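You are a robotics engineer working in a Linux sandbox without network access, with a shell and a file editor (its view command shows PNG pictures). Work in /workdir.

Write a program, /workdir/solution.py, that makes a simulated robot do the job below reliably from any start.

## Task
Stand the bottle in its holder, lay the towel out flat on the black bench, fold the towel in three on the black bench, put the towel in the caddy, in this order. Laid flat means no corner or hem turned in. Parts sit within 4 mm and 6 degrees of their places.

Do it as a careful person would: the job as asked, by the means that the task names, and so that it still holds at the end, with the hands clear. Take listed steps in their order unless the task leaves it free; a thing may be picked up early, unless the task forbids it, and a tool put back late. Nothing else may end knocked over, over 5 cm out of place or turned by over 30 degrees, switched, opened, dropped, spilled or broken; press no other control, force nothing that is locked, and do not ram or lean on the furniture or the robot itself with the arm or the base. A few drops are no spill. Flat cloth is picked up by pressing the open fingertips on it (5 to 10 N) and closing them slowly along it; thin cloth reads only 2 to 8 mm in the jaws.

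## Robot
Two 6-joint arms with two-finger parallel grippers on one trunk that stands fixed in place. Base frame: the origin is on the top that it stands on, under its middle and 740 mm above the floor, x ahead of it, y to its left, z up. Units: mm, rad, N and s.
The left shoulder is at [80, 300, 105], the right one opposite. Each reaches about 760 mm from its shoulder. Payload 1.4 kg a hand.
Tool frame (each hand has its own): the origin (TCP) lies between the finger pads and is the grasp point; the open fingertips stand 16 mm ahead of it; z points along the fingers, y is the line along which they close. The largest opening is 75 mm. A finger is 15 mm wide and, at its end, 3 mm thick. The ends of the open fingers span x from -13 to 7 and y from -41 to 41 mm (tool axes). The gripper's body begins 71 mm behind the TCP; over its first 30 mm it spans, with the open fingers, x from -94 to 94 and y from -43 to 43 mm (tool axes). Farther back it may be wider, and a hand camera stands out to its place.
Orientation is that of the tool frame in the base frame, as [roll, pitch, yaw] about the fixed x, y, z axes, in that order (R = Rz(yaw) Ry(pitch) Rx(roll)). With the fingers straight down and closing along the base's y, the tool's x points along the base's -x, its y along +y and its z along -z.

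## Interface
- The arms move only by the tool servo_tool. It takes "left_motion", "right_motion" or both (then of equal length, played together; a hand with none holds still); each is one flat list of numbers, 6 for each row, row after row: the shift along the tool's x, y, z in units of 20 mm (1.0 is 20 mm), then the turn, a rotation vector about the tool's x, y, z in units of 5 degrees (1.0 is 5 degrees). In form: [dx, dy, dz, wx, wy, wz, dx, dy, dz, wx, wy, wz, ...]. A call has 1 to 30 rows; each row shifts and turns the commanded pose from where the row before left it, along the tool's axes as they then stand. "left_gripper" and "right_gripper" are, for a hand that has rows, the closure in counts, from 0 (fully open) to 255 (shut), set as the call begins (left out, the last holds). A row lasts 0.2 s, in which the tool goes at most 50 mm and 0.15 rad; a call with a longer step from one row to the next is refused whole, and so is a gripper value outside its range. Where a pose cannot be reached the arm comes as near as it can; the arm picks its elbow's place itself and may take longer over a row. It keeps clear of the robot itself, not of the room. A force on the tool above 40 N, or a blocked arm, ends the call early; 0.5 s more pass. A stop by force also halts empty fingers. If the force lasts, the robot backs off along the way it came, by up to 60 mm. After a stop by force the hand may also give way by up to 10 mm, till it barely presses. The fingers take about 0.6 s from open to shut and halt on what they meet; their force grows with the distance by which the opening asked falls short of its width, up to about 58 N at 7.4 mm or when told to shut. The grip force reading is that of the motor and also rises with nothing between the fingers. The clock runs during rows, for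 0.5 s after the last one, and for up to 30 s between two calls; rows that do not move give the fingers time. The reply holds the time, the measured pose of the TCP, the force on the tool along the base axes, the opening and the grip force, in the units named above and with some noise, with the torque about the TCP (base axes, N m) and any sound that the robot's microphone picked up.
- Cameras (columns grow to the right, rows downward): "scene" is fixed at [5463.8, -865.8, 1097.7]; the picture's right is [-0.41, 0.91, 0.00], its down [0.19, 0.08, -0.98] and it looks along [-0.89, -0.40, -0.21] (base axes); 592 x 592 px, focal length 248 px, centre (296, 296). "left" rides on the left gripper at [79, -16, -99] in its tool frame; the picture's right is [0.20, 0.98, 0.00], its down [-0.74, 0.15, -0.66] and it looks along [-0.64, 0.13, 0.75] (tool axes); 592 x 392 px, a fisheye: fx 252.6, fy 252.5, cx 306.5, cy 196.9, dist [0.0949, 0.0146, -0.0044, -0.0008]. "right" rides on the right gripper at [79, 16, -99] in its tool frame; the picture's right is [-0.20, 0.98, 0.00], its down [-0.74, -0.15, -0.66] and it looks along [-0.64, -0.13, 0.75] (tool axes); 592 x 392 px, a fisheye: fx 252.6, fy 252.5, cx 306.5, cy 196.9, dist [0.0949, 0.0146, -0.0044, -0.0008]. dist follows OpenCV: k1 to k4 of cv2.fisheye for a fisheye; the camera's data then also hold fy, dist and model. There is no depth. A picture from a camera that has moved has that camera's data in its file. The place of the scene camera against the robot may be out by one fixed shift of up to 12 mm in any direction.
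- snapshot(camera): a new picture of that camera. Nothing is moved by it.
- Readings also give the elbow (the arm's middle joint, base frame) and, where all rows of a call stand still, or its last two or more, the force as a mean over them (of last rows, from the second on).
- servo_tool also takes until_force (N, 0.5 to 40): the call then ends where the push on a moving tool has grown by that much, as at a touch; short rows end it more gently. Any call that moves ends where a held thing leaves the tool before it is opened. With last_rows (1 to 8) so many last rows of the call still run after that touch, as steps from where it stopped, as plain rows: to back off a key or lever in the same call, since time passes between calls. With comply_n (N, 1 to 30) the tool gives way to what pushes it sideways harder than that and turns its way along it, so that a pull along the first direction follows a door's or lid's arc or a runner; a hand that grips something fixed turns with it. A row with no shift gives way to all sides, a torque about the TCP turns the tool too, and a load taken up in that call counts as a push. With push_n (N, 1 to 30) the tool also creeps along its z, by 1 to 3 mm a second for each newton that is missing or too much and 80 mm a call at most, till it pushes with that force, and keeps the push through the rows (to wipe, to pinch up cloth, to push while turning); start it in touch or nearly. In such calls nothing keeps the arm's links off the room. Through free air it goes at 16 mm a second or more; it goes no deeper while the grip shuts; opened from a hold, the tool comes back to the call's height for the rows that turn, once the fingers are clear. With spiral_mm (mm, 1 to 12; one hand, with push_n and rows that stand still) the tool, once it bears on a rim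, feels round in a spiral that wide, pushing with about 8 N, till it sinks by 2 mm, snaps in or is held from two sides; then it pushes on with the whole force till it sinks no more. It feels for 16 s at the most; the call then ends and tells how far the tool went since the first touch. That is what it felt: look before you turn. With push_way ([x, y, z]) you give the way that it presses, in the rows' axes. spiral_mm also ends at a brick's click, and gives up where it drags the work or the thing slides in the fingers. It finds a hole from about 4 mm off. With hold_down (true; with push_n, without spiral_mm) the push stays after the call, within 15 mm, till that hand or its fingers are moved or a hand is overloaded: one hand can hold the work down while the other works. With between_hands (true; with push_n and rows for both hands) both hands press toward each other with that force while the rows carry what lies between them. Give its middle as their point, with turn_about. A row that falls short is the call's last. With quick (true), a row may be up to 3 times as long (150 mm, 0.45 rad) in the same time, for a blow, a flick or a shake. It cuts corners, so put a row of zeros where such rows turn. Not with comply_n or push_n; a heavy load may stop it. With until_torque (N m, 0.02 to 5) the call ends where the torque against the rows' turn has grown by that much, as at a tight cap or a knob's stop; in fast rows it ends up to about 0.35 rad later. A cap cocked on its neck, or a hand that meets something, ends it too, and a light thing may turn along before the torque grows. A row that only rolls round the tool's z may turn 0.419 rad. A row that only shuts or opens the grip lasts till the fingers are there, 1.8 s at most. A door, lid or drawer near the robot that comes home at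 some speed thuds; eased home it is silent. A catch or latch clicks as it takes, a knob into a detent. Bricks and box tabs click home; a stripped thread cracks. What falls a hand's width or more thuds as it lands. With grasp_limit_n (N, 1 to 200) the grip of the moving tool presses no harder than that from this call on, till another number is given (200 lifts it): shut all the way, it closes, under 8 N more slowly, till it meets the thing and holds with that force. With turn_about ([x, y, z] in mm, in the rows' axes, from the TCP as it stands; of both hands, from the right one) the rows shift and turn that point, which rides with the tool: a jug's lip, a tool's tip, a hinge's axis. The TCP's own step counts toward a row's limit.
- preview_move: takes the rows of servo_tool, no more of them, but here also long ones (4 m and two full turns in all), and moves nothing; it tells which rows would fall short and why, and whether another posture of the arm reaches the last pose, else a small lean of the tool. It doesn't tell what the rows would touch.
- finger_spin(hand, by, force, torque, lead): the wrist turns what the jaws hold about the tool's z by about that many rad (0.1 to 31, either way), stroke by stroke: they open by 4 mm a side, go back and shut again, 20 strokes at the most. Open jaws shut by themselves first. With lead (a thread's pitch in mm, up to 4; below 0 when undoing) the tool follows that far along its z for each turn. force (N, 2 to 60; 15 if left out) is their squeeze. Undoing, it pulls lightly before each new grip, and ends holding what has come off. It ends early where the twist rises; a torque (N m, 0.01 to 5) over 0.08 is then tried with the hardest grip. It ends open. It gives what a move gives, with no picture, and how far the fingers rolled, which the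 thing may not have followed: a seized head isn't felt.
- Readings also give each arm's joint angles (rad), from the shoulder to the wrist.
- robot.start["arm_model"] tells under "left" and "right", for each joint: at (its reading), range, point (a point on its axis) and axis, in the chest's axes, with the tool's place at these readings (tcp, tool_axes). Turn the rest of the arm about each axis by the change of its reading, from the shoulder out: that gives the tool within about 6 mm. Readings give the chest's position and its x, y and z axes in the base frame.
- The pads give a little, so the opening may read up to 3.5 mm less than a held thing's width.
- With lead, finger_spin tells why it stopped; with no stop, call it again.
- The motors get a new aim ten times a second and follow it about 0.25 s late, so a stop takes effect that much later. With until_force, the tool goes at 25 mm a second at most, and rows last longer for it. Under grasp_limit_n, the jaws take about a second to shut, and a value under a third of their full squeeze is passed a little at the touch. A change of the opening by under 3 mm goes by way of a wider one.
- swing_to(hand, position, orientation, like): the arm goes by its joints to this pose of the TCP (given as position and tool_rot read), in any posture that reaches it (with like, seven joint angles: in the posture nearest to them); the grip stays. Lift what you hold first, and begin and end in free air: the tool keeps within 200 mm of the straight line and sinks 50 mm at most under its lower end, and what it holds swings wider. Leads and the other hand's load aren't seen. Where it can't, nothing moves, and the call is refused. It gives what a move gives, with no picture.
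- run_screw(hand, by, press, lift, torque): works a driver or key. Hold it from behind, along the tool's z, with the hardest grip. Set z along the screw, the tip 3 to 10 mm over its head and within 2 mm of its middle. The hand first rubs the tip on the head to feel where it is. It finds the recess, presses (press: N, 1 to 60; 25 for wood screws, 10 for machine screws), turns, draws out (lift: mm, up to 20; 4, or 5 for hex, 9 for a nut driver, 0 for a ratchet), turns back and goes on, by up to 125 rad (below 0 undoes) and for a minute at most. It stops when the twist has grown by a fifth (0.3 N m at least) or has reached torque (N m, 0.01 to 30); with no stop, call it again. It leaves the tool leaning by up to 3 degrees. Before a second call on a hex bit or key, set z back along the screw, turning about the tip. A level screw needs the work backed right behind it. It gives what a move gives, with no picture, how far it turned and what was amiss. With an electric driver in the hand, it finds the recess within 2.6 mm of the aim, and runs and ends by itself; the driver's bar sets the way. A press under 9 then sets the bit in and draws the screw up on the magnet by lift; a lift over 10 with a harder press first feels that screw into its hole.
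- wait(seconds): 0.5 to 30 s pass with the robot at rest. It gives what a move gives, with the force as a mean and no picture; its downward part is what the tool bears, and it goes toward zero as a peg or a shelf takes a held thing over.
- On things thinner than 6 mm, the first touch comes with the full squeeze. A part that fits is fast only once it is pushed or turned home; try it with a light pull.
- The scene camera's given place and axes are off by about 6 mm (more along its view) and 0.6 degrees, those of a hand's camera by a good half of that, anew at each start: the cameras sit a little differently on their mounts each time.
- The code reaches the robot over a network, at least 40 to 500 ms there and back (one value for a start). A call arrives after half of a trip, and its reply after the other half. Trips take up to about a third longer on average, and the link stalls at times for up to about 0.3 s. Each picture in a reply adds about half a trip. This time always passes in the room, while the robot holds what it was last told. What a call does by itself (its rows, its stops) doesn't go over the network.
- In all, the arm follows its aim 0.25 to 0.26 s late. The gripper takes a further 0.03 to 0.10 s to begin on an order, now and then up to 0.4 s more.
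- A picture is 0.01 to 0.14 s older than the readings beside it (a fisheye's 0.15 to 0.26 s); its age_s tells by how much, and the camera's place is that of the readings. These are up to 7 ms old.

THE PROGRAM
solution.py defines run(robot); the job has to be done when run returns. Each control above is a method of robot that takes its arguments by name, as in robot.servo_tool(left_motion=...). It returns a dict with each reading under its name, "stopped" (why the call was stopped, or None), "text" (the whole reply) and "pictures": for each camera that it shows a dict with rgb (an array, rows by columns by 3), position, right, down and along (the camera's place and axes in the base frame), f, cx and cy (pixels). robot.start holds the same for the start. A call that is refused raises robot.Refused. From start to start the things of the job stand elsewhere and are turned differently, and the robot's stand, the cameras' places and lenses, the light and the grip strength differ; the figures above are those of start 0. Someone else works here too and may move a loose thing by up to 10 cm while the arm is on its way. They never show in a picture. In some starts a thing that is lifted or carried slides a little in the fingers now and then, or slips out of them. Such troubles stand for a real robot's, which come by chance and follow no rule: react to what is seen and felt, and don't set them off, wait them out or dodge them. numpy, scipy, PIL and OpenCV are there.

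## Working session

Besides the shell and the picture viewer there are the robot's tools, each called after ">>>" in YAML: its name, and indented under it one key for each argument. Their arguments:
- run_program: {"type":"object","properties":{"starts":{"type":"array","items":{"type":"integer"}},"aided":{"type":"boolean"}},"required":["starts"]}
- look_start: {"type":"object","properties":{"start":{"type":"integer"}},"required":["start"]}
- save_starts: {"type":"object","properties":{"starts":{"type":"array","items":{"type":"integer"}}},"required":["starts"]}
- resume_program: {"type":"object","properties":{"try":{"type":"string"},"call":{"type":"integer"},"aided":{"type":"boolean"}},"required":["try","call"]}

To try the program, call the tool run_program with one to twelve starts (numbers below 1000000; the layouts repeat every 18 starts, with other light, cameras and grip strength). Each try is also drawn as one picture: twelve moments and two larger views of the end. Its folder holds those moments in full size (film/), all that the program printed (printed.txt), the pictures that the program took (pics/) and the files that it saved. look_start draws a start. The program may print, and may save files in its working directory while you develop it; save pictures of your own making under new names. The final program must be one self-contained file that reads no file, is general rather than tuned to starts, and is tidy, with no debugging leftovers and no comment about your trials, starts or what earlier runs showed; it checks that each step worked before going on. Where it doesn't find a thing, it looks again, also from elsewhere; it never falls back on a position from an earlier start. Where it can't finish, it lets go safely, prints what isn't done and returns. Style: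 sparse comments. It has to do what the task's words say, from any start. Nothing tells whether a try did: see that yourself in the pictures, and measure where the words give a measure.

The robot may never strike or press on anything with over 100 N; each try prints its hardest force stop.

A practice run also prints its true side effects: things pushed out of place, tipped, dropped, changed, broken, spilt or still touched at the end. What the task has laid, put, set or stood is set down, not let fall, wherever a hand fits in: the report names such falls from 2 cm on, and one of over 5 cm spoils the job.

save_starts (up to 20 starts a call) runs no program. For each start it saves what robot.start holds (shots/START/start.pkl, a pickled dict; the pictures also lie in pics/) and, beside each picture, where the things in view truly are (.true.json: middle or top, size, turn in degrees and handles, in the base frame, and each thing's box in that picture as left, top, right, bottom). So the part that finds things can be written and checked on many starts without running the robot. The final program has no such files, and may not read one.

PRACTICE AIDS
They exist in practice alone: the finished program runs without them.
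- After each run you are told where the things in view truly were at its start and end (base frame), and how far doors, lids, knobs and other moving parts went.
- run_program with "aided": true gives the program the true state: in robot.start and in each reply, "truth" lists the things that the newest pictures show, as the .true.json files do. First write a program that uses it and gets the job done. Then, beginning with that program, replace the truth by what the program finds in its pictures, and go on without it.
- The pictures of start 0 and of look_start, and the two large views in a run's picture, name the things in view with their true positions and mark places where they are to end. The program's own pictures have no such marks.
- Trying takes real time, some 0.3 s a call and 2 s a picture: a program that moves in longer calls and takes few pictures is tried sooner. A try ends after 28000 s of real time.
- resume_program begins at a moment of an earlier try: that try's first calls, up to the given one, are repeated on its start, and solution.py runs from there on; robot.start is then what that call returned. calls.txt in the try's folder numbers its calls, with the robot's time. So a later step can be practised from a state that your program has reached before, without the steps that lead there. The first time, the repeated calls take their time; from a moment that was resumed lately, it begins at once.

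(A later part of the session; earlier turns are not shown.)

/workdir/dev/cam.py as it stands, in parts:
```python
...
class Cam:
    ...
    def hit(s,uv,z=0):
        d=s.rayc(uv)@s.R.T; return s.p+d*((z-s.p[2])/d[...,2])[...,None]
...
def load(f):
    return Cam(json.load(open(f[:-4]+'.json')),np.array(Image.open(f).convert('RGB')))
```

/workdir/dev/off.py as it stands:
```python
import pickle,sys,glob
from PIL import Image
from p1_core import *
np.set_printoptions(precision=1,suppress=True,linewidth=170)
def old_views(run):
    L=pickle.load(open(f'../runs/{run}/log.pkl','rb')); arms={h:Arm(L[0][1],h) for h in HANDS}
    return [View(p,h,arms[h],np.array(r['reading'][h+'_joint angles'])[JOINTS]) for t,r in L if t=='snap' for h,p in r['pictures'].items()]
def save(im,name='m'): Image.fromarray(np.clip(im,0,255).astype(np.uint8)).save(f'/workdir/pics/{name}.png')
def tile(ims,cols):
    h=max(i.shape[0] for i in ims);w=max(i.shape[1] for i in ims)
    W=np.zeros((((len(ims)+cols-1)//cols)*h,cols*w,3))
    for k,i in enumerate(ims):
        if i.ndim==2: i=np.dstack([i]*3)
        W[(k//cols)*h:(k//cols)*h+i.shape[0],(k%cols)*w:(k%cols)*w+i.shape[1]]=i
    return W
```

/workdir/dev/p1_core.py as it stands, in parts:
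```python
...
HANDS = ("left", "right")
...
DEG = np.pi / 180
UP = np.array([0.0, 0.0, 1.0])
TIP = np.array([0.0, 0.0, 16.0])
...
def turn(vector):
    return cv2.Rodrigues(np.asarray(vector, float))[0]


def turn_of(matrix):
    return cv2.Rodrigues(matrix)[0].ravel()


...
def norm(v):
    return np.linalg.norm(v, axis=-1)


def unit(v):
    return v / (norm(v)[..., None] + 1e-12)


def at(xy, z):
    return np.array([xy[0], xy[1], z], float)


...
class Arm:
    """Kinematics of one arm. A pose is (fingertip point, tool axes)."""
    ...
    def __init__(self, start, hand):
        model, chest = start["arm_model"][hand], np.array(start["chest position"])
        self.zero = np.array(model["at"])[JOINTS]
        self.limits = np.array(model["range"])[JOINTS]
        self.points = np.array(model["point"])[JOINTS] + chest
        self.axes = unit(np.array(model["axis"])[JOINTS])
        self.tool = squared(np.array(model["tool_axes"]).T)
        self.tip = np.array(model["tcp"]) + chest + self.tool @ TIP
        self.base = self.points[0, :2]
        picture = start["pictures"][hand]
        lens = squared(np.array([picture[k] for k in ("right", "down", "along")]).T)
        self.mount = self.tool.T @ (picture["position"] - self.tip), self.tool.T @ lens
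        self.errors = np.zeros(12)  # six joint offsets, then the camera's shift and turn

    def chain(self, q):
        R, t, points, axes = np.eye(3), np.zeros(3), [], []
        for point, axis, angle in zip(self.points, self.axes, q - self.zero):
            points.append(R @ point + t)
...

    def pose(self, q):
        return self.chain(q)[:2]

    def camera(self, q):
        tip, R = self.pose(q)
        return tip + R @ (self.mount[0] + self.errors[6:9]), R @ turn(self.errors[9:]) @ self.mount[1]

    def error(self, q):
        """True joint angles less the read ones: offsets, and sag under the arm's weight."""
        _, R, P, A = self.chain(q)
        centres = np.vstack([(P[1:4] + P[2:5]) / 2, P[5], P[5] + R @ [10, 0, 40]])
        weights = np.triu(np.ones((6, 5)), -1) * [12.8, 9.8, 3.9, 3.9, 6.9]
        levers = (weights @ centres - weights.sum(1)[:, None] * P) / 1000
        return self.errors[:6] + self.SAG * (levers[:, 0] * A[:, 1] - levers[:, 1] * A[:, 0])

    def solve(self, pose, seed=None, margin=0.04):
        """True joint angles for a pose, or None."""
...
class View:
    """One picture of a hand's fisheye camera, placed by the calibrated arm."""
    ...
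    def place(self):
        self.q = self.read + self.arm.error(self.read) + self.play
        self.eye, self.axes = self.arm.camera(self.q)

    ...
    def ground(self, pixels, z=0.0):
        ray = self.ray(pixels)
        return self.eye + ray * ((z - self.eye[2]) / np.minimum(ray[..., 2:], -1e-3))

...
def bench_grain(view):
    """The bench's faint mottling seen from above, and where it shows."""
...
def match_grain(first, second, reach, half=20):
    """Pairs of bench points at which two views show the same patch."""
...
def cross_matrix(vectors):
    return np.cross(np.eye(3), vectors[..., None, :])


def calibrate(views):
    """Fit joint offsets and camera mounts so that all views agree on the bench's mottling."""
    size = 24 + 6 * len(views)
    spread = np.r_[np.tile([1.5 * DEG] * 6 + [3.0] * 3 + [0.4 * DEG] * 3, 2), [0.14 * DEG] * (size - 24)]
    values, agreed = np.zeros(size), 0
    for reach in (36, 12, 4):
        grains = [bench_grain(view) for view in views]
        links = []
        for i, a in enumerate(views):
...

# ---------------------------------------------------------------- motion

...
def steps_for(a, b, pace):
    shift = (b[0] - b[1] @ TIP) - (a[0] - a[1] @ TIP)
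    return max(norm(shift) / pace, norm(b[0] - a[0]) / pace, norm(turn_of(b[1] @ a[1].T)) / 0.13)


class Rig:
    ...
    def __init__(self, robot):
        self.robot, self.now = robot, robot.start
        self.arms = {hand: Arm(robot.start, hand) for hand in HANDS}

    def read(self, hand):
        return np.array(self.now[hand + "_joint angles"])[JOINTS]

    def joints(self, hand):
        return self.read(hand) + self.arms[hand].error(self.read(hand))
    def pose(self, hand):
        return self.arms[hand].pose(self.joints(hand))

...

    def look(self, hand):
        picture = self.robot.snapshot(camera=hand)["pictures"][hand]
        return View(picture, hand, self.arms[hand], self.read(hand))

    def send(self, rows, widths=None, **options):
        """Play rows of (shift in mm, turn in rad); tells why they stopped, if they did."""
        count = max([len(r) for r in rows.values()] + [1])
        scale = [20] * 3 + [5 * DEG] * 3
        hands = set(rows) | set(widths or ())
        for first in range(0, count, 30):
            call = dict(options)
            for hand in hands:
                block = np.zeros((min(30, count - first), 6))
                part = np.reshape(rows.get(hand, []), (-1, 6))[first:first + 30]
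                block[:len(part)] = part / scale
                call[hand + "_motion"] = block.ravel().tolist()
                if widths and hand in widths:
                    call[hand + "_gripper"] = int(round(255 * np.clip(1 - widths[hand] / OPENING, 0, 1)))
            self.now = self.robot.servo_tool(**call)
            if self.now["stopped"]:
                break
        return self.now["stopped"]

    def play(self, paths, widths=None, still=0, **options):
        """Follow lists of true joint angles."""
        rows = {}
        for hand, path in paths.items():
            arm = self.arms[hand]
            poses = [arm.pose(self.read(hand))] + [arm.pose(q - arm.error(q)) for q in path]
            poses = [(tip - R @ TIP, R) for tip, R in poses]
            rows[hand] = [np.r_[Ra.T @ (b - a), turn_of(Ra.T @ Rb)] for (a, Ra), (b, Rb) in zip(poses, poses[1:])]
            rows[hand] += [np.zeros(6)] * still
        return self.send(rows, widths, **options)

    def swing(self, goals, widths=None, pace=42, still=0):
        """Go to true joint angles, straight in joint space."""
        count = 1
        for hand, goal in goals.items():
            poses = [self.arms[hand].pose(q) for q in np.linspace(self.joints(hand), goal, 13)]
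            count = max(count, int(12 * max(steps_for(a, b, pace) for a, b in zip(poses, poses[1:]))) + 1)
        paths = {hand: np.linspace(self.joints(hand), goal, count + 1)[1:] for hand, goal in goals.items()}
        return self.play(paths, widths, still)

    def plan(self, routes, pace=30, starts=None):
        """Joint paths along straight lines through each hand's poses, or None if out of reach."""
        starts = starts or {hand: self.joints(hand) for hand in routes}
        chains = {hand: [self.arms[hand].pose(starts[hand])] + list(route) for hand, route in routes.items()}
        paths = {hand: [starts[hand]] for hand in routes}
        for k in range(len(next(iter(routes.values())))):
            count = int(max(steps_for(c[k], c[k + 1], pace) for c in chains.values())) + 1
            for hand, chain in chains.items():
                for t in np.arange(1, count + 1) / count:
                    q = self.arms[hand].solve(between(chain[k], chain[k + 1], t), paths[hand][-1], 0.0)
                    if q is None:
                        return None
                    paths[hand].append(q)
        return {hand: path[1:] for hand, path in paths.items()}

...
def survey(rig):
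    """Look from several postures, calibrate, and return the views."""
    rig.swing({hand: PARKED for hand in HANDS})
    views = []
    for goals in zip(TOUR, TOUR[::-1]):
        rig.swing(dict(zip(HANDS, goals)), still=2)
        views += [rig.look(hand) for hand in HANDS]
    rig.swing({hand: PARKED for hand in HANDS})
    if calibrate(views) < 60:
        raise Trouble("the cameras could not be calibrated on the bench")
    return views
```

```bash
cd /workdir/dev; python3 - <<'EOF'
s=open('p1_core.py').read()
s=s.replace('''        self.errors = np.zeros(12)  # six joint offsets, then the camera's shift and turn

    def chain(self, q):
        R, t, points, axes = np.eye(3), np.zeros(3), [], []
''','''        self.errors = np.zeros(18)  # joint offsets; the camera's shift and turn; the base's shift and turn

    def chain(self, q, as_read=False):
        base = np.zeros(6) if as_read else self.errors[12:]
        R, points, axes = turn(base[3:]), [], []
        t = base[:3] + self.points[0] - R @ self.points[0]
''').replace('''    def pose(self, q):
        return self.chain(q)[:2]
''','''    def pose(self, q):
        return self.chain(q)[:2]

    def reading(self, q):
        """The TCP and tool axes that the robot reports at these true joint angles."""
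        tip, R = self.chain(q - self.error(q), as_read=True)[:2]
        return tip - R @ TIP, R
''').replace("turn(self.errors[9:])","turn(self.errors[9:12])")
a=s.index('def calibrate(views)'); b=s.index('# ---------------------------------------------------------------- motion')
s=s[:a]+'''class Calibration:
    """Fits the arms' errors so that all views agree on the bench's mottling."""

    SPREAD = np.repeat([1.5 * DEG, 3.0, 0.4 * DEG, 4.0, 0.5 * DEG], [6, 3, 3, 3, 3])
    PLAY = 0.15 * DEG

    def __init__(self, views):
        self.views, self.values = list(views), np.zeros(36 + 6 * len(views))
        for reach in (36, 12, 4):
            self.grains, self.links = [], []
            for i in range(len(views)):
                self.link(i, reach)
            self.agreed = self.adjust(reach, 12)

    def add(self, view):
        self.views.append(view)
        self.values = np.r_[self.values, np.zeros(6)]
        self.link(len(self.views) - 1, 8)
        self.adjust(4, 5)

    def link(self, i, reach):
        a = self.views[i]
        self.grains.append(bench_grain(a))
        for j, b in enumerate(self.views[:min(i, 20)]):
            pairs = match_grain(self.grains[i], self.grains[j], reach)
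            if len(pairs) >= 3:
                self.links.append((i, j, unit(pairs[:, 0] - a.eye) @ a.axes, unit(pairs[:, 1] - b.eye) @ b.axes))

    def motion(self, i):
        """Which values move the camera of view i, and how."""
        view = self.views[i]
        _, R, P, A = view.arm.chain(view.q)
        joints = np.vstack([np.cross(A, view.eye - P).T, A.T])
        base = np.eye(6)
        base[:3, 3:] = -cross_matrix(view.eye - P[0])
        index = np.r_[18 * HANDS.index(view.hand) + np.arange(18), 36 + 6 * i + np.arange(6)]
        return index, np.hstack([joints, np.kron(np.eye(2), R), base, joints])

    def adjust(self, reach, rounds):
        spread = np.r_[self.SPREAD, self.SPREAD, np.full(len(self.values) - 36, self.PLAY)]
        for k in range(rounds):
            motions = [self.motion(i) for i in range(len(self.views))]
            H, slope, agreed = np.diag(spread ** -2.0), self.values / spread ** 2, 0
            tolerance = max(0.7, reach * 0.5 * 0.65 ** k) / 250
            for i, j, rays_a, rays_b in self.links:
                a, b = self.views[i], self.views[j]
                rays = rays_a @ a.axes.T
                drops = -rays * (a.eye[2] / rays[:, 2:])
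                slide = np.eye(3) - (rays / rays[:, 2:])[:, :, None] * UP
                seen = a.eye + drops - b.eye
                along = unit(seen)
                across = (np.eye(3) - along[:, :, None] * along[:, None]) / norm(seen)[:, None, None]
                by_a = across @ np.concatenate([slide, -slide @ cross_matrix(drops)], 2)
                by_b = np.concatenate([-across, cross_matrix(along)], 2)
                J = np.hstack([by_a.reshape(-1, 6) @ motions[i][1], by_b.reshape(-1, 6) @ motions[j][1]])
                index = np.r_[motions[i][0], motions[j][0]]
                miss = along - rays_b @ b.axes.T
                weight = np.repeat((tolerance / (tolerance ** 2 + norm(miss) ** 2)) ** 2, 3)
                np.add.at(H, np.ix_(index, index), J.T @ (J * weight[:, None]))
                np.add.at(slope, index, J.T @ (weight * miss.ravel()))
                agreed += np.sum(norm(miss) < 1 / 250)
            self.values = self.values - np.linalg.solve(H, slope)
            for view, (index, _) in zip(self.views, motions):
                view.arm.errors, view.play = np.split(self.values[index], [18])
                view.place()
        return agreed


'''+s[b:]
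s=s.replace('''        self.arms = {hand: Arm(robot.start, hand) for hand in HANDS}
''','''        self.arms = {hand: Arm(robot.start, hand) for hand in HANDS}
        self.aim = {hand: self.joints(hand) for hand in HANDS}  # true joint angles last asked for
        self.order = {hand: self.arms[hand].reading(self.aim[hand]) for hand in HANDS}
        self.adrift = set(HANDS)  # hands whose commanded pose is only roughly known
        self.calibration = None
''')
a=s.index('    def look(self, hand)'); b=s.index('    def send(')
s=s[:a]+'''    def look(self, hand, learn=False):
        picture = self.robot.snapshot(camera=hand)["pictures"][hand]
        view = View(picture, hand, self.arms[hand], self.read(hand))
        if learn:
            self.calibration.add(view)
        return view

'''+s[b:]
a=s.index('    def play(self, paths'); b=s.index('    def plan(self')
s=s[:a]+'''    def play(self, paths, widths=None, still=0, **options):
        """Follow lists of true joint angles."""
        rows = {}
        for hand, path in paths.items():
            poses = [self.order[hand]] + [self.arms[hand].reading(q) for q in path]
            rows[hand] = [np.r_[Ra.T @ (b - a), turn_of(Ra.T @ Rb)] for (a, Ra), (b, Rb) in zip(poses, poses[1:])]
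            rows[hand] += [np.zeros(6)] * still
            self.aim[hand], self.order[hand] = path[-1], poses[-1]
        stopped = self.send(rows, widths, **options)
        for hand in paths if stopped else ():
            self.aim[hand] = self.joints(hand)
            self.order[hand] = self.arms[hand].reading(self.aim[hand])
            self.adrift.add(hand)
        return stopped

    def swing(self, goals, widths=None, pace=42, still=0):
        """Go to true joint angles through free air, straight in joint space."""
        count = 1
        for hand, goal in goals.items():
            poses = [self.arms[hand].pose(q) for q in np.linspace(self.aim[hand], goal, 13)]
            count = max(count, int(12 * max(steps_for(a, b, pace) for a, b in zip(poses, poses[1:]))) + 1)
        paths = {hand: np.linspace(self.aim[hand], goal, count + 1)[1:] for hand, goal in goals.items()}
        stopped = self.play(paths, widths, still)
        for hand in () if stopped else self.adrift & set(goals):
            tcp, R = self.order[hand]
            rpy = [np.arctan2(R[2, 1], R[2, 2]), -np.arcsin(R[2, 0]), np.arctan2(R[1, 0], R[0, 0])]
            self.now = self.robot.swing_to(hand=hand, position=tcp.tolist(), orientation=[float(a) for a in rpy],
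                                           like=np.insert(self.read(hand), 2, 0).tolist())
            self.adrift.discard(hand)
        return stopped

'''+s[b:]
s=s.replace("starts = starts or {hand: self.joints(hand) for hand in routes}","starts = starts or self.aim")
s=s.replace('''    if calibrate(views) < 60:''','''    rig.calibration = Calibration(views)
    if rig.calibration.agreed < 60:''')
open('p1_core.py','w').write(s)
EOF
cat > cv.py <<'EOF'
from off import *
import time,ba
from ba import Cam
for run in ('005_start0','005_start4'):
    cams,K,M=pickle.load(open(f'ba_{run}.pkl','rb'))
    for a in (10,20,30):
        V=old_views(run); t=time.time(); C=Calibration(V[a:a+10]); t=time.time()-t
        for extra in (0,6):
            t2=time.time()
            for v in V[2:2+extra]: v.place(); C.add(v)
            t2=time.time()-t2
            A=[];B=[]
            for v,c in list(zip(V,cams))[8:]:
                if v in C.views or c.cnt<140: continue
                v.place(); tip=v.arm.pose(v.q)[0]; loc=(tip-v.eye)@v.axes
                A.append([tip,v.ground([306,100])]); B.append([c.p+c.R@loc,c.hit(np.array([306,100]))])
            A=np.array(A).reshape(-1,3);B=np.array(B).reshape(-1,3)
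            J=np.zeros((len(A),3,4)); J[:,0,0]=J[:,1,1]=1; J[:,:,2]=np.cross(UP,A); J[:,:,3]=A
            x=np.linalg.lstsq(J.reshape(-1,4),(B-A).ravel(),rcond=None)[0]; r=(B-A-J@x).reshape(-1,2,3)
            print(run,a,extra,C.agreed,'%.1f %.1f'%(t,t2),'tip rms',np.sqrt((r[:,0]**2).mean(0)),'ground',np.sqrt((r[:,1]**2).mean(0)),'scale %.2f%%'%(x[3]*100))
EOF
python3 cv.py
```

```text
005_start0 10 0 483 5.4 0.0 tip rms [1.1 1.2 1.2] ground [3.1 1.6 0. ] scale -0.54%
005_start0 10 6 483 5.4 1.7 tip rms [0.8 0.8 1.4] ground [2.1 1.8 0. ] scale -0.16%
005_start0 20 0 764 5.3 0.0 tip rms [1.1 1.  1. ] ground [2.4 1.6 0. ] scale -0.46%
005_start0 20 6 764 5.3 1.7 tip rms [0.7 1.3 1.4] ground [2.1 1.7 0. ] scale 0.02%
005_start0 30 0 686 5.1 0.0 tip rms [1.3 1.  0.8] ground [2.2 2.  0. ] scale -0.37%
005_start0 30 6 686 5.1 1.7 tip rms [1. 1. 1.] ground [2.2 2.2 0. ] scale -0.23%
005_start4 10 0 491 4.7 0.0 tip rms [0.9 1.2 1.3] ground [1.8 2.4 0. ] scale -0.58%
005_start4 10 6 491 4.7 1.6 tip rms [1.  1.1 0.7] ground [1.6 2.  0. ] scale -0.07%
005_start4 20 0 769 5.2 0.0 tip rms [0.7 0.9 1. ] ground [1.6 1.6 0. ] scale -0.02%
005_start4 20 6 769 5.2 1.7 tip rms [0.6 0.8 0.8] ground [1.5 1.3 0. ] scale -0.15%
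005_start4 30 0 809 5.2 0.0 tip rms [0.8 0.8 0.9] ground [1.7 2.  0. ] scale 0.01%
005_start4 30 6 809 5.2 1.8 tip rms [0.9 0.7 0.9] ground [1.8 2.1 0. ] scale -0.13%
```

```bash
cd /workdir; ls; ls dev; cat dev/p1_core.py
```

```text
__pycache__
dev
pics
runs
shots
solution.py
start0
ana.py
ana2.py
ana3.py
ana4.py
ana5.py
ba.py
ba_005_start0.pkl
ba_005_start4.pkl
cam.py
chk.py
cv.py
design.py
devlib.py
geo.py
geo2.py
geo3.py
kin.py
mk.sh
mont.py
mot.py
off.py
p1_core.py
t1.py
t2.py
t3.py
v005_0.pkl
v005_4.pkl
view_search.py
import cv2
import numpy as np

HANDS = ("left", "right")
SIDE = {"left": 1.0, "right": -1.0}
JOINTS = [0, 1, 3, 4, 5, 6]
DEG = np.pi / 180
UP = np.array([0.0, 0.0, 1.0])
TIP = np.array([0.0, 0.0, 16.0])
OPENING = 75.0


class Trouble(Exception):
    """A step cannot be done."""


# ---------------------------------------------------------------- geometry

def turn(vector):
    return cv2.Rodrigues(np.asarray(vector, float))[0]


def turn_of(matrix):
    return cv2.Rodrigues(matrix)[0].ravel()


def squared(matrix):
    u, _, vt = np.linalg.svd(np.asarray(matrix, float))
    return u @ vt


def norm(v):
    return np.linalg.norm(v, axis=-1)


def unit(v):
    return v / (norm(v)[..., None] + 1e-12)


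def at(xy, z):
    return np.array([xy[0], xy[1], z], float)


def heading(v):
    return np.arctan2(v[1], v[0])


def way(angle):
    return np.array([np.cos(angle), np.sin(angle)])


def wrapped(angle, period=2 * np.pi):
    return (angle + period / 2) % period - period / 2


def facing(yaw, lean=0.0, bank=0.0):
    """Fingers down and closing across the heading yaw; lean swings their tips toward it."""
    return turn([0, 0, yaw]) @ turn([0, -lean, 0]) @ turn([bank, 0, 0]) @ np.diag([-1.0, 1.0, -1.0])


class Arm:
    """Kinematics of one arm. A pose is (fingertip point, tool axes)."""

    SAG = np.array([0, 0.08, 0.32, 0.15, 0, 0]) * DEG

    def __init__(self, start, hand):
        model, chest = start["arm_model"][hand], np.array(start["chest position"])
        self.zero = np.array(model["at"])[JOINTS]
        self.limits = np.array(model["range"])[JOINTS]
        self.points = np.array(model["point"])[JOINTS] + chest
        self.axes = unit(np.array(model["axis"])[JOINTS])
        self.tool = squared(np.array(model["tool_axes"]).T)
        self.tip = np.array(model["tcp"]) + chest + self.tool @ TIP
        self.base = self.points[0, :2]
        picture = start["pictures"][hand]
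        lens = squared(np.array([picture[k] for k in ("right", "down", "along")]).T)
        self.mount = self.tool.T @ (picture["position"] - self.tip), self.tool.T @ lens
        self.errors = np.zeros(18)  # joint offsets; the camera's shift and turn; the base's shift and turn

    def chain(self, q, as_read=False):
        base = np.zeros(6) if as_read else self.errors[12:]
        R, points, axes = turn(base[3:]), [], []
        t = base[:3] + self.points[0] - R @ self.points[0]
        for point, axis, angle in zip(self.points, self.axes, q - self.zero):
            points.append(R @ point + t)
            axes.append(R @ axis)
            R = R @ turn(axis * angle)
            t = points[-1] - R @ point
        return R @ self.tip + t, R @ self.tool, np.array(points), np.array(axes)

    def pose(self, q):
        return self.chain(q)[:2]

    def reading(self, q):
        """The TCP and tool axes that the robot reports at these true joint angles."""
        tip, R = self.chain(q - self.error(q), as_read=True)[:2]
        return tip - R @ TIP, R

    def camera(self, q):
        tip, R = self.pose(q)
        return tip + R @ (self.mount[0] + self.errors[6:9]), R @ turn(self.errors[9:12]) @ self.mount[1]

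    def error(self, q):
        """True joint angles less the read ones: offsets, and sag under the arm's weight."""
        _, R, P, A = self.chain(q)
        centres = np.vstack([(P[1:4] + P[2:5]) / 2, P[5], P[5] + R @ [10, 0, 40]])
        weights = np.triu(np.ones((6, 5)), -1) * [12.8, 9.8, 3.9, 3.9, 6.9]
        levers = (weights @ centres - weights.sum(1)[:, None] * P) / 1000
        return self.errors[:6] + self.SAG * (levers[:, 0] * A[:, 1] - levers[:, 1] * A[:, 0])

    def solve(self, pose, seed=None, margin=0.04):
        """True joint angles for a pose, or None."""
        if seed is None:
            bearing = heading(pose[0][:2] - self.base) * self.axes[0, 2]
            seed = np.r_[bearing, 0.4, 1.6, 0.9, 1.57, 0]
        q = np.array(seed, float)
        low, high = (self.limits + self.error(q)[:, None] + [margin, -margin]).T
        for _ in range(40):
            tip, R, P, A = self.chain(q)
            miss = np.r_[pose[0] - tip, 200 * turn_of(pose[1] @ R.T)]
            if norm(miss) < 0.1:
                return q
            J = np.vstack([np.cross(A, tip - P).T, 200 * A.T])
            step = np.linalg.solve(J.T @ J + 30 * np.eye(6), J.T @ miss)
            q, last = np.clip(q + step / max(1, abs(step).max() / 0.5), low, high), q
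            if norm(q - last) < 1e-4:
                break
        return None


# ---------------------------------------------------------------- pictures

class View:
    """One picture of a hand's fisheye camera, placed by the calibrated arm."""

    # Outline of the open gripper in the left camera, with a margin; mirrored for the right one.
    GRIPPER = np.array([(236, 132), (252, 140), (228, 308), (295, 312), (312, 290), (345, 288),
                        (356, 175), (376, 158), (392, 168), (470, 262), (492, 322), (448, 400),
                        (175, 400), (140, 345), (104, 268), (120, 238)]) - np.array([306.5, 196.9])

    def __init__(self, picture, hand, arm, read):
        self.rgb, self.hand, self.arm, self.read = np.asarray(picture["rgb"]), hand, arm, read
        self.focal = np.array([picture["f"], picture["fy"]])
        self.centre = np.array([picture["cx"], picture["cy"]])
        self.dist = picture["dist"]
        self.play = np.zeros(6)
        free = np.zeros(self.rgb.shape[:2], np.uint8)
        cv2.circle(free, tuple(int(c) for c in self.centre), int(1.21 * self.focal[0]), 1, -1)
        self.lens = free > 0
        outline = self.GRIPPER * [SIDE[hand], 1] * self.focal / 252.6 + self.centre
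        self.free = cv2.fillPoly(free, [outline.astype(np.int32)], 0) > 0
        self.place()

    def place(self):
        self.q = self.read + self.arm.error(self.read) + self.play
        self.eye, self.axes = self.arm.camera(self.q)

    def bent(self, angle):
        k, a = self.dist, np.minimum(angle, 1.5) ** 2
        return angle * (1 + a * (k[0] + a * (k[1] + a * (k[2] + a * k[3]))))

    def pixel(self, points):
        local = (np.asarray(points, float) - self.eye) @ self.axes
        angle = np.arctan2(norm(local[..., :2]), local[..., 2])
        return self.centre + self.focal * unit(local[..., :2]) * self.bent(angle)[..., None]

    def local_ray(self, pixels):
        m = (np.asarray(pixels, float) - self.centre) / self.focal
        table = np.linspace(0, 1.5, 600)
        angle = np.interp(norm(m), self.bent(table), table)[..., None]
        return np.concatenate([unit(m) * np.sin(angle), np.cos(angle)], -1)

    def ray(self, pixels):
        return self.local_ray(pixels) @ self.axes.T

    def ground(self, pixels, z=0.0):
        ray = self.ray(pixels)
        return self.eye + ray * ((z - self.eye[2]) / np.minimum(ray[..., 2:], -1e-3))

    def sample(self, image, points):
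        uv = self.pixel(points).astype(np.float32)
        flat = uv.reshape(-1, uv.shape[-2], 2)
        out = cv2.remap(np.asarray(image, np.float32), flat, None, cv2.INTER_LINEAR)
        return out.reshape(uv.shape[:-1] + image.shape[2:])


def grid(x0, x1, y0, y1, step, z=0.0):
    X, Y = np.meshgrid(np.arange(x0, x1, step), np.arange(y0, y1, step), indexing="ij")
    return np.stack([X, Y, np.full(X.shape, z)], -1).astype(float)


def blur(image, sigma):
    return cv2.GaussianBlur(np.asarray(image, np.float32), (0, 0), sigma)


def disc(radius):
    return cv2.getStructuringElement(cv2.MORPH_ELLIPSE, (2 * radius + 1, 2 * radius + 1))


def shrunk(mask, radius):
    return cv2.erode(mask.astype(np.uint8), disc(radius)) > 0


def grown(mask, radius):
    return cv2.dilate(mask.astype(np.uint8), disc(radius)) > 0


# ---------------------------------------------------------------- self-calibration

GRAIN = grid(-160, 680, -760, 760, 2.0)


def bench_grain(view):
    """The bench's faint mottling seen from above, and where it shows."""
    smooth = blur(view.rgb, 1.2) + 4
    level = np.log(smooth.mean(2))
    slope = np.hypot(*np.gradient(level))
    plain = view.free & (smooth.max(2) < 1.42 * smooth.min(2)) & (smooth.mean(2) < 160) & (slope < 0.022)
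    near = norm(GRAIN - view.eye) ** 2 < 1000 * view.eye[2]
    mask = ((view.sample(shrunk(plain, 2), GRAIN) > 0.99) & near).astype(np.float32)
    level = view.sample(np.log(view.rgb.mean(2) + 4), GRAIN) * mask
    grain = blur(level, 1) / (blur(mask, 1) + 1e-4) - blur(level, 5) / (blur(mask, 5) + 1e-4)
    grain = np.clip(grain, -0.04, 0.04) * mask
    return grain / (np.sqrt(blur(grain ** 2, 8) / (blur(mask, 8) + 1e-3)) + 0.002), mask


def match_grain(first, second, reach, half=20):
    """Pairs of bench points at which two views show the same patch."""
    (a, mask_a), (b, mask_b) = first, second
    shared = cv2.blur(mask_a * mask_b, (2 * half, 2 * half))
    edge, pairs = half + reach, []
    for x in range(edge, a.shape[0] - edge, half):
        for y in range(edge, a.shape[1] - edge, half):
            if shared[x, y] < 0.6:
                continue
            fit = cv2.matchTemplate(b[x - edge:x + edge, y - edge:y + edge],
                                    a[x - half:x + half, y - half:y + half], cv2.TM_CCORR_NORMED)
            _, peak, _, (j, i) = cv2.minMaxLoc(fit)
            if peak > 0.5 and 0 < i < 2 * reach and 0 < j < 2 * reach:
                sides = np.array([[fit[i - 1, j], fit[i + 1, j]], [fit[i, j - 1], fit[i, j + 1]]])
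                fine = (sides[:, 1] - sides[:, 0]) / (4 * peak - 2 * sides.sum(1) + 1e-9)
                pairs.append((GRAIN[x, y], GRAIN[x, y] + at(2 * (fine + [i - reach, j - reach]), 0)))
    return np.array(pairs).reshape(-1, 2, 3)


def cross_matrix(vectors):
    return np.cross(np.eye(3), vectors[..., None, :])


class Calibration:
    """Fits the arms' errors so that all views agree on the bench's mottling."""

    SPREAD = np.repeat([1.5 * DEG, 3.0, 0.4 * DEG, 4.0, 0.5 * DEG], [6, 3, 3, 3, 3])
    PLAY = 0.15 * DEG

    def __init__(self, views):
        self.views, self.values = list(views), np.zeros(36 + 6 * len(views))
        for reach in (36, 12, 4):
            self.grains, self.links = [], []
            for i in range(len(views)):
                self.link(i, reach)
            self.agreed = self.adjust(reach, 12)

    def add(self, view):
        self.views.append(view)
        self.values = np.r_[self.values, np.zeros(6)]
        self.link(len(self.views) - 1, 8)
        self.adjust(4, 5)

    def link(self, i, reach):
        a = self.views[i]
        self.grains.append(bench_grain(a))
        for j, b in enumerate(self.views[:min(i, 20)]):
            pairs = match_grain(self.grains[i], self.grains[j], reach)
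            if len(pairs) >= 3:
                self.links.append((i, j, unit(pairs[:, 0] - a.eye) @ a.axes, unit(pairs[:, 1] - b.eye) @ b.axes))

    def motion(self, i):
        """Which values move the camera of view i, and how."""
        view = self.views[i]
        _, R, P, A = view.arm.chain(view.q)
        joints = np.vstack([np.cross(A, view.eye - P).T, A.T])
        base = np.eye(6)
        base[:3, 3:] = -cross_matrix(view.eye - P[0])
        index = np.r_[18 * HANDS.index(view.hand) + np.arange(18), 36 + 6 * i + np.arange(6)]
        return index, np.hstack([joints, np.kron(np.eye(2), R), base, joints])

    def adjust(self, reach, rounds):
        spread = np.r_[self.SPREAD, self.SPREAD, np.full(len(self.values) - 36, self.PLAY)]
        for k in range(rounds):
            motions = [self.motion(i) for i in range(len(self.views))]
            H, slope, agreed = np.diag(spread ** -2.0), self.values / spread ** 2, 0
            tolerance = max(0.7, reach * 0.5 * 0.65 ** k) / 250
            for i, j, rays_a, rays_b in self.links:
                a, b = self.views[i], self.views[j]
                rays = rays_a @ a.axes.T
                drops = -rays * (a.eye[2] / rays[:, 2:])
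                slide = np.eye(3) - (rays / rays[:, 2:])[:, :, None] * UP
                seen = a.eye + drops - b.eye
                along = unit(seen)
                across = (np.eye(3) - along[:, :, None] * along[:, None]) / norm(seen)[:, None, None]
                by_a = across @ np.concatenate([slide, -slide @ cross_matrix(drops)], 2)
                by_b = np.concatenate([-across, cross_matrix(along)], 2)
                J = np.hstack([by_a.reshape(-1, 6) @ motions[i][1], by_b.reshape(-1, 6) @ motions[j][1]])
                index = np.r_[motions[i][0], motions[j][0]]
                miss = along - rays_b @ b.axes.T
                weight = np.repeat((tolerance / (tolerance ** 2 + norm(miss) ** 2)) ** 2, 3)
                np.add.at(H, np.ix_(index, index), J.T @ (J * weight[:, None]))
                np.add.at(slope, index, J.T @ (weight * miss.ravel()))
                agreed += np.sum(norm(miss) < 1 / 250)
            self.values = self.values - np.linalg.solve(H, slope)
            for view, (index, _) in zip(self.views, motions):
                view.arm.errors, view.play = np.split(self.values[index], [18])
                view.place()
        return agreed


# ---------------------------------------------------------------- motion

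def between(a, b, t):
    return a[0] + (b[0] - a[0]) * t, turn(turn_of(b[1] @ a[1].T) * t) @ a[1]


def steps_for(a, b, pace):
    shift = (b[0] - b[1] @ TIP) - (a[0] - a[1] @ TIP)
    return max(norm(shift) / pace, norm(b[0] - a[0]) / pace, norm(turn_of(b[1] @ a[1].T)) / 0.13)


class Rig:
    """Both arms, moved and read in calibrated coordinates."""

    def __init__(self, robot):
        self.robot, self.now = robot, robot.start
        self.arms = {hand: Arm(robot.start, hand) for hand in HANDS}
        self.aim = {hand: self.joints(hand) for hand in HANDS}  # true joint angles last asked for
        self.order = {hand: self.arms[hand].reading(self.aim[hand]) for hand in HANDS}
        self.adrift = set(HANDS)  # hands whose commanded pose is only roughly known
        self.calibration = None

    def read(self, hand):
        return np.array(self.now[hand + "_joint angles"])[JOINTS]

    def joints(self, hand):
        return self.read(hand) + self.arms[hand].error(self.read(hand))

    def pose(self, hand):
        return self.arms[hand].pose(self.joints(hand))

    def width(self, hand):
        return self.now[hand + "_gripper_width"]

    def force(self, hand):
        return np.array(self.now[hand + "_ft_force"])

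    def look(self, hand, learn=False):
        picture = self.robot.snapshot(camera=hand)["pictures"][hand]
        view = View(picture, hand, self.arms[hand], self.read(hand))
        if learn:
            self.calibration.add(view)
        return view

    def send(self, rows, widths=None, **options):
        """Play rows of (shift in mm, turn in rad); tells why they stopped, if they did."""
        count = max([len(r) for r in rows.values()] + [1])
        scale = [20] * 3 + [5 * DEG] * 3
        hands = set(rows) | set(widths or ())
        for first in range(0, count, 30):
            call = dict(options)
            for hand in hands:
                block = np.zeros((min(30, count - first), 6))
                part = np.reshape(rows.get(hand, []), (-1, 6))[first:first + 30]
                block[:len(part)] = part / scale
                call[hand + "_motion"] = block.ravel().tolist()
                if widths and hand in widths:
                    call[hand + "_gripper"] = int(round(255 * np.clip(1 - widths[hand] / OPENING, 0, 1)))
            self.now = self.robot.servo_tool(**call)
            if self.now["stopped"]:
                break
        return self.now["stopped"]

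    def play(self, paths, widths=None, still=0, **options):
        """Follow lists of true joint angles."""
        rows = {}
        for hand, path in paths.items():
            poses = [self.order[hand]] + [self.arms[hand].reading(q) for q in path]
            rows[hand] = [np.r_[Ra.T @ (b - a), turn_of(Ra.T @ Rb)] for (a, Ra), (b, Rb) in zip(poses, poses[1:])]
            rows[hand] += [np.zeros(6)] * still
            self.aim[hand], self.order[hand] = path[-1], poses[-1]
        stopped = self.send(rows, widths, **options)
        for hand in paths if stopped else ():
            self.aim[hand] = self.joints(hand)
            self.order[hand] = self.arms[hand].reading(self.aim[hand])
            self.adrift.add(hand)
        return stopped

    def swing(self, goals, widths=None, pace=42, still=0):
        """Go to true joint angles through free air, straight in joint space."""
        count = 1
        for hand, goal in goals.items():
            poses = [self.arms[hand].pose(q) for q in np.linspace(self.aim[hand], goal, 13)]
            count = max(count, int(12 * max(steps_for(a, b, pace) for a, b in zip(poses, poses[1:]))) + 1)
        paths = {hand: np.linspace(self.aim[hand], goal, count + 1)[1:] for hand, goal in goals.items()}
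        stopped = self.play(paths, widths, still)
        for hand in () if stopped else self.adrift & set(goals):
            tcp, R = self.order[hand]
            rpy = [np.arctan2(R[2, 1], R[2, 2]), -np.arcsin(R[2, 0]), np.arctan2(R[1, 0], R[0, 0])]
            self.now = self.robot.swing_to(hand=hand, position=tcp.tolist(), orientation=[float(a) for a in rpy],
                                           like=np.insert(self.read(hand), 2, 0).tolist())
            self.adrift.discard(hand)
        return stopped

    def plan(self, routes, pace=30, starts=None):
        """Joint paths along straight lines through each hand's poses, or None if out of reach."""
        starts = starts or self.aim
        chains = {hand: [self.arms[hand].pose(starts[hand])] + list(route) for hand, route in routes.items()}
        paths = {hand: [starts[hand]] for hand in routes}
        for k in range(len(next(iter(routes.values())))):
            count = int(max(steps_for(c[k], c[k + 1], pace) for c in chains.values())) + 1
            for hand, chain in chains.items():
                for t in np.arange(1, count + 1) / count:
                    q = self.arms[hand].solve(between(chain[k], chain[k + 1], t), paths[hand][-1], 0.0)
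                    if q is None:
                        return None
                    paths[hand].append(q)
        return {hand: path[1:] for hand, path in paths.items()}

    def move(self, routes, pace=30, widths=None, still=0, **options):
        paths = self.plan(routes, pace)
        if paths is None:
            raise Trouble("a place is out of reach")
        return self.play(paths, widths, still, **options)


OVER_MIDDLE = np.array([0.2, -0.2, 1.27, 1.43, 1.05, 1.62])
OVER_SIDE = np.array([-0.45, -0.15, 1.15, 1.43, 1.97, -1.95])
PARKED = np.array([0.1, -0.1, 1.45, 1.25, 1.57, 0.0])
TOUR = [OVER_MIDDLE, np.array([-0.63, -0.72, 2.46, 1.33, 0.28, 1.17]), np.array([-0.01, 0.44, 1.46, 1.2, 0.17, 0.5]),
        np.array([0.9, -0.37, 1.85, 1.25, 1.61, -1.48]), OVER_SIDE]


def survey(rig):
    """Look from several postures, calibrate, and return the views."""
    rig.swing({hand: PARKED for hand in HANDS})
    views = []
    for goals in zip(TOUR, TOUR[::-1]):
        rig.swing(dict(zip(HANDS, goals)), still=2)
        views += [rig.look(hand) for hand in HANDS]
    rig.swing({hand: PARKED for hand in HANDS})
    rig.calibration = Calibration(views)
    if rig.calibration.agreed < 60:
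        raise Trouble("the cameras could not be calibrated on the bench")
    return views
```

```bash
cd /workdir; cat dev/devlib.py; cat dev/mk.sh; cat dev/t3.py; cat dev/off.py; cat dev/mont.py
```

```text
import pickle, time, os, traceback
np.set_printoptions(precision=1,suppress=True,linewidth=170)
class Spy:
    def __init__(s,robot):
        s._r=robot; s.start=robot.start; s.Refused=robot.Refused; s.log=[('start',{},robot.start)]; s.truth=robot.start.get('truth')
    def __getattr__(s,name):
        def f(**kw):
            t=time.time(); r=getattr(s._r,name)(**kw); r['_real']=time.time()-t; s.log.append((name,kw,r))
            if r.get('truth'): s.truth=r['truth']
            if r.get('stopped'): print('   [stopped]',len(s.log)-1,r['stopped'])
            return r
        return f
def thing(rig,name,key='centre'):
    for _,_,r in rig.robot.log[::-1]:
        for t in r.get('truth') or []:
            if name in t['name'] and key in t: return t
def show(rig,h,tag=''):
    p,R=rig.pose(h); print(f'#{len(rig.robot.log)-1} t={rig.now["clock"]} {tag} {h} tip',p,'z',(R[:,2]*100),'F',rig.force(h),rig.now.get(h+'_mean force',''),'w',rig.width(h),rig.now[h+'_gripper_force'])
def tw(rig,tag=''):
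    t=thing(rig,'towel'); print(f'#{len(rig.robot.log)-1}',tag,'TOWEL',t['centre'],t['own_corners'],'open',t['lies_open'],'top',t['top_z']); return t
def run(robot):
    spy=Spy(robot)
    if 'RESUME' in globals():
        rig=Rig.__new__(Rig); rig.robot=spy; st=pickle.load(open(f'/workdir/runs/{RESUME}/state.pkl','rb')); rig.__dict__.update(st)
        for h,d in st['arms'].items(): rig.arms[h]=Arm.__new__(Arm); rig.arms[h].__dict__.update(d)
        rig.now=robot.start
        if 'left_position' not in rig.now: rig.send({'left':[]})
    else: rig=Rig(spy)
    try: go(rig)
    except Exception: print(traceback.format_exc())
    finally:
        pickle.dump(spy.log,open('log.pkl','wb'))
        st=dict(rig.__dict__); st.pop('robot'); st.pop('now')
        st['arms']={h:a.__dict__ for h,a in rig.arms.items()}
        pickle.dump(st,open('state.pkl','wb'))
        print('real time in calls',round(sum(r.get('_real',0) for _,_,r in spy.log)))
cd /workdir/dev; cat "$@" > ../solution.py; python3 -m py_compile ../solution.py; date
def go(rig):
    print(os.getcwd(), os.path.exists('/workdir/runs/005_start4/log.pkl'))
    survey(rig)
    for h in HANDS: print(h,rig.arms[h].errors/np.r_[[DEG]*6,1,1,1,[DEG]*3])
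    h='left'; R=facing(0)
    rig.swing({h:rig.arms[h].solve((at((300,270),60),R))}); show(rig,h,'target 300,270,60')
    for i in range(8): rig.send({h:[[-1,0,0,0,0,0]]}); show(rig,h,'+x 1mm')
    for i in range(4): rig.send({h:[[0,0,1,0,0,0]]}); show(rig,h,'-z 1mm')
    rig.move({h:[(at((300,270),8),R)]},still=2); show(rig,h,'z=8')
    for i in range(9): rig.send({h:[[0,0,2,0,0,0],[0]*6,[0]*6]}); show(rig,h,'-z 2mm')
    rig.send({h:[[0]*6]*3}); show(rig,h,'hold'); rig.look(h)
    rig.send({h:[[0,0,-30,0,0,0]]},); show(rig,h,'up 30')
    rig.send({h:[[0,0,4,0,0,0]]*12},until_force=6); show(rig,h,'touch'); print(rig.now['text'][-400:])
    rig.send({h:[[0]*6]*3}); show(rig,h,'hold')
    rig.send({h:[[0]*6]*8},push_n=7); show(rig,h,'push7')
    rig.send({h:[[0]*6]*3}); show(rig,h,'hold')
    rig.send({h:[[0,0,-30,0,0,0]]},); show(rig,h,'up 30')
    for w in (50,30,15,0,75): rig.send({h:[]},{h:w}); show(rig,h,f'w {w}'); rig.look(h)
import pickle,sys,glob
from PIL import Image
from p1_core import *
np.set_printoptions(precision=1,suppress=True,linewidth=170)
def old_views(run):
    L=pickle.load(open(f'../runs/{run}/log.pkl','rb')); arms={h:Arm(L[0][1],h) for h in HANDS}
    return [View(p,h,arms[h],np.array(r['reading'][h+'_joint angles'])[JOINTS]) for t,r in L if t=='snap' for h,p in r['pictures'].items()]
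def save(im,name='m'): Image.fromarray(np.clip(im,0,255).astype(np.uint8)).save(f'/workdir/pics/{name}.png')
def tile(ims,cols):
    h=max(i.shape[0] for i in ims);w=max(i.shape[1] for i in ims)
    W=np.zeros((((len(ims)+cols-1)//cols)*h,cols*w,3))
    for k,i in enumerate(ims):
        if i.ndim==2: i=np.dstack([i]*3)
        W[(k//cols)*h:(k//cols)*h+i.shape[0],(k%cols)*w:(k%cols)*w+i.shape[1]]=i
    return W
import sys
from PIL import Image, ImageDraw
def mont(files,out,cols=2,scale=1.0):
    ims=[Image.open(f).convert('RGB') for f in files]
    w=int(max(i.width for i in ims)*scale);h=int(max(i.height for i in ims)*scale)
    W=Image.new('RGB',(cols*w,((len(ims)+cols-1)//cols)*h))
    for k,(i,f) in enumerate(zip(ims,files)):
        i=i.resize((int(i.width*scale),int(i.height*scale)),Image.LANCZOS)
        ImageDraw.Draw(i).text((3,3),'/'.join(x for x in f.split('/')[-3:] if x not in('pics','runs')),fill=(255,255,0))
        W.paste(i,((k%cols)*w,(k//cols)*h))
    W.save(out)
if __name__=='__main__':
    mont(sys.argv[3:],'/workdir/pics/m.png',int(sys.argv[1]),float(sys.argv[2]))
```

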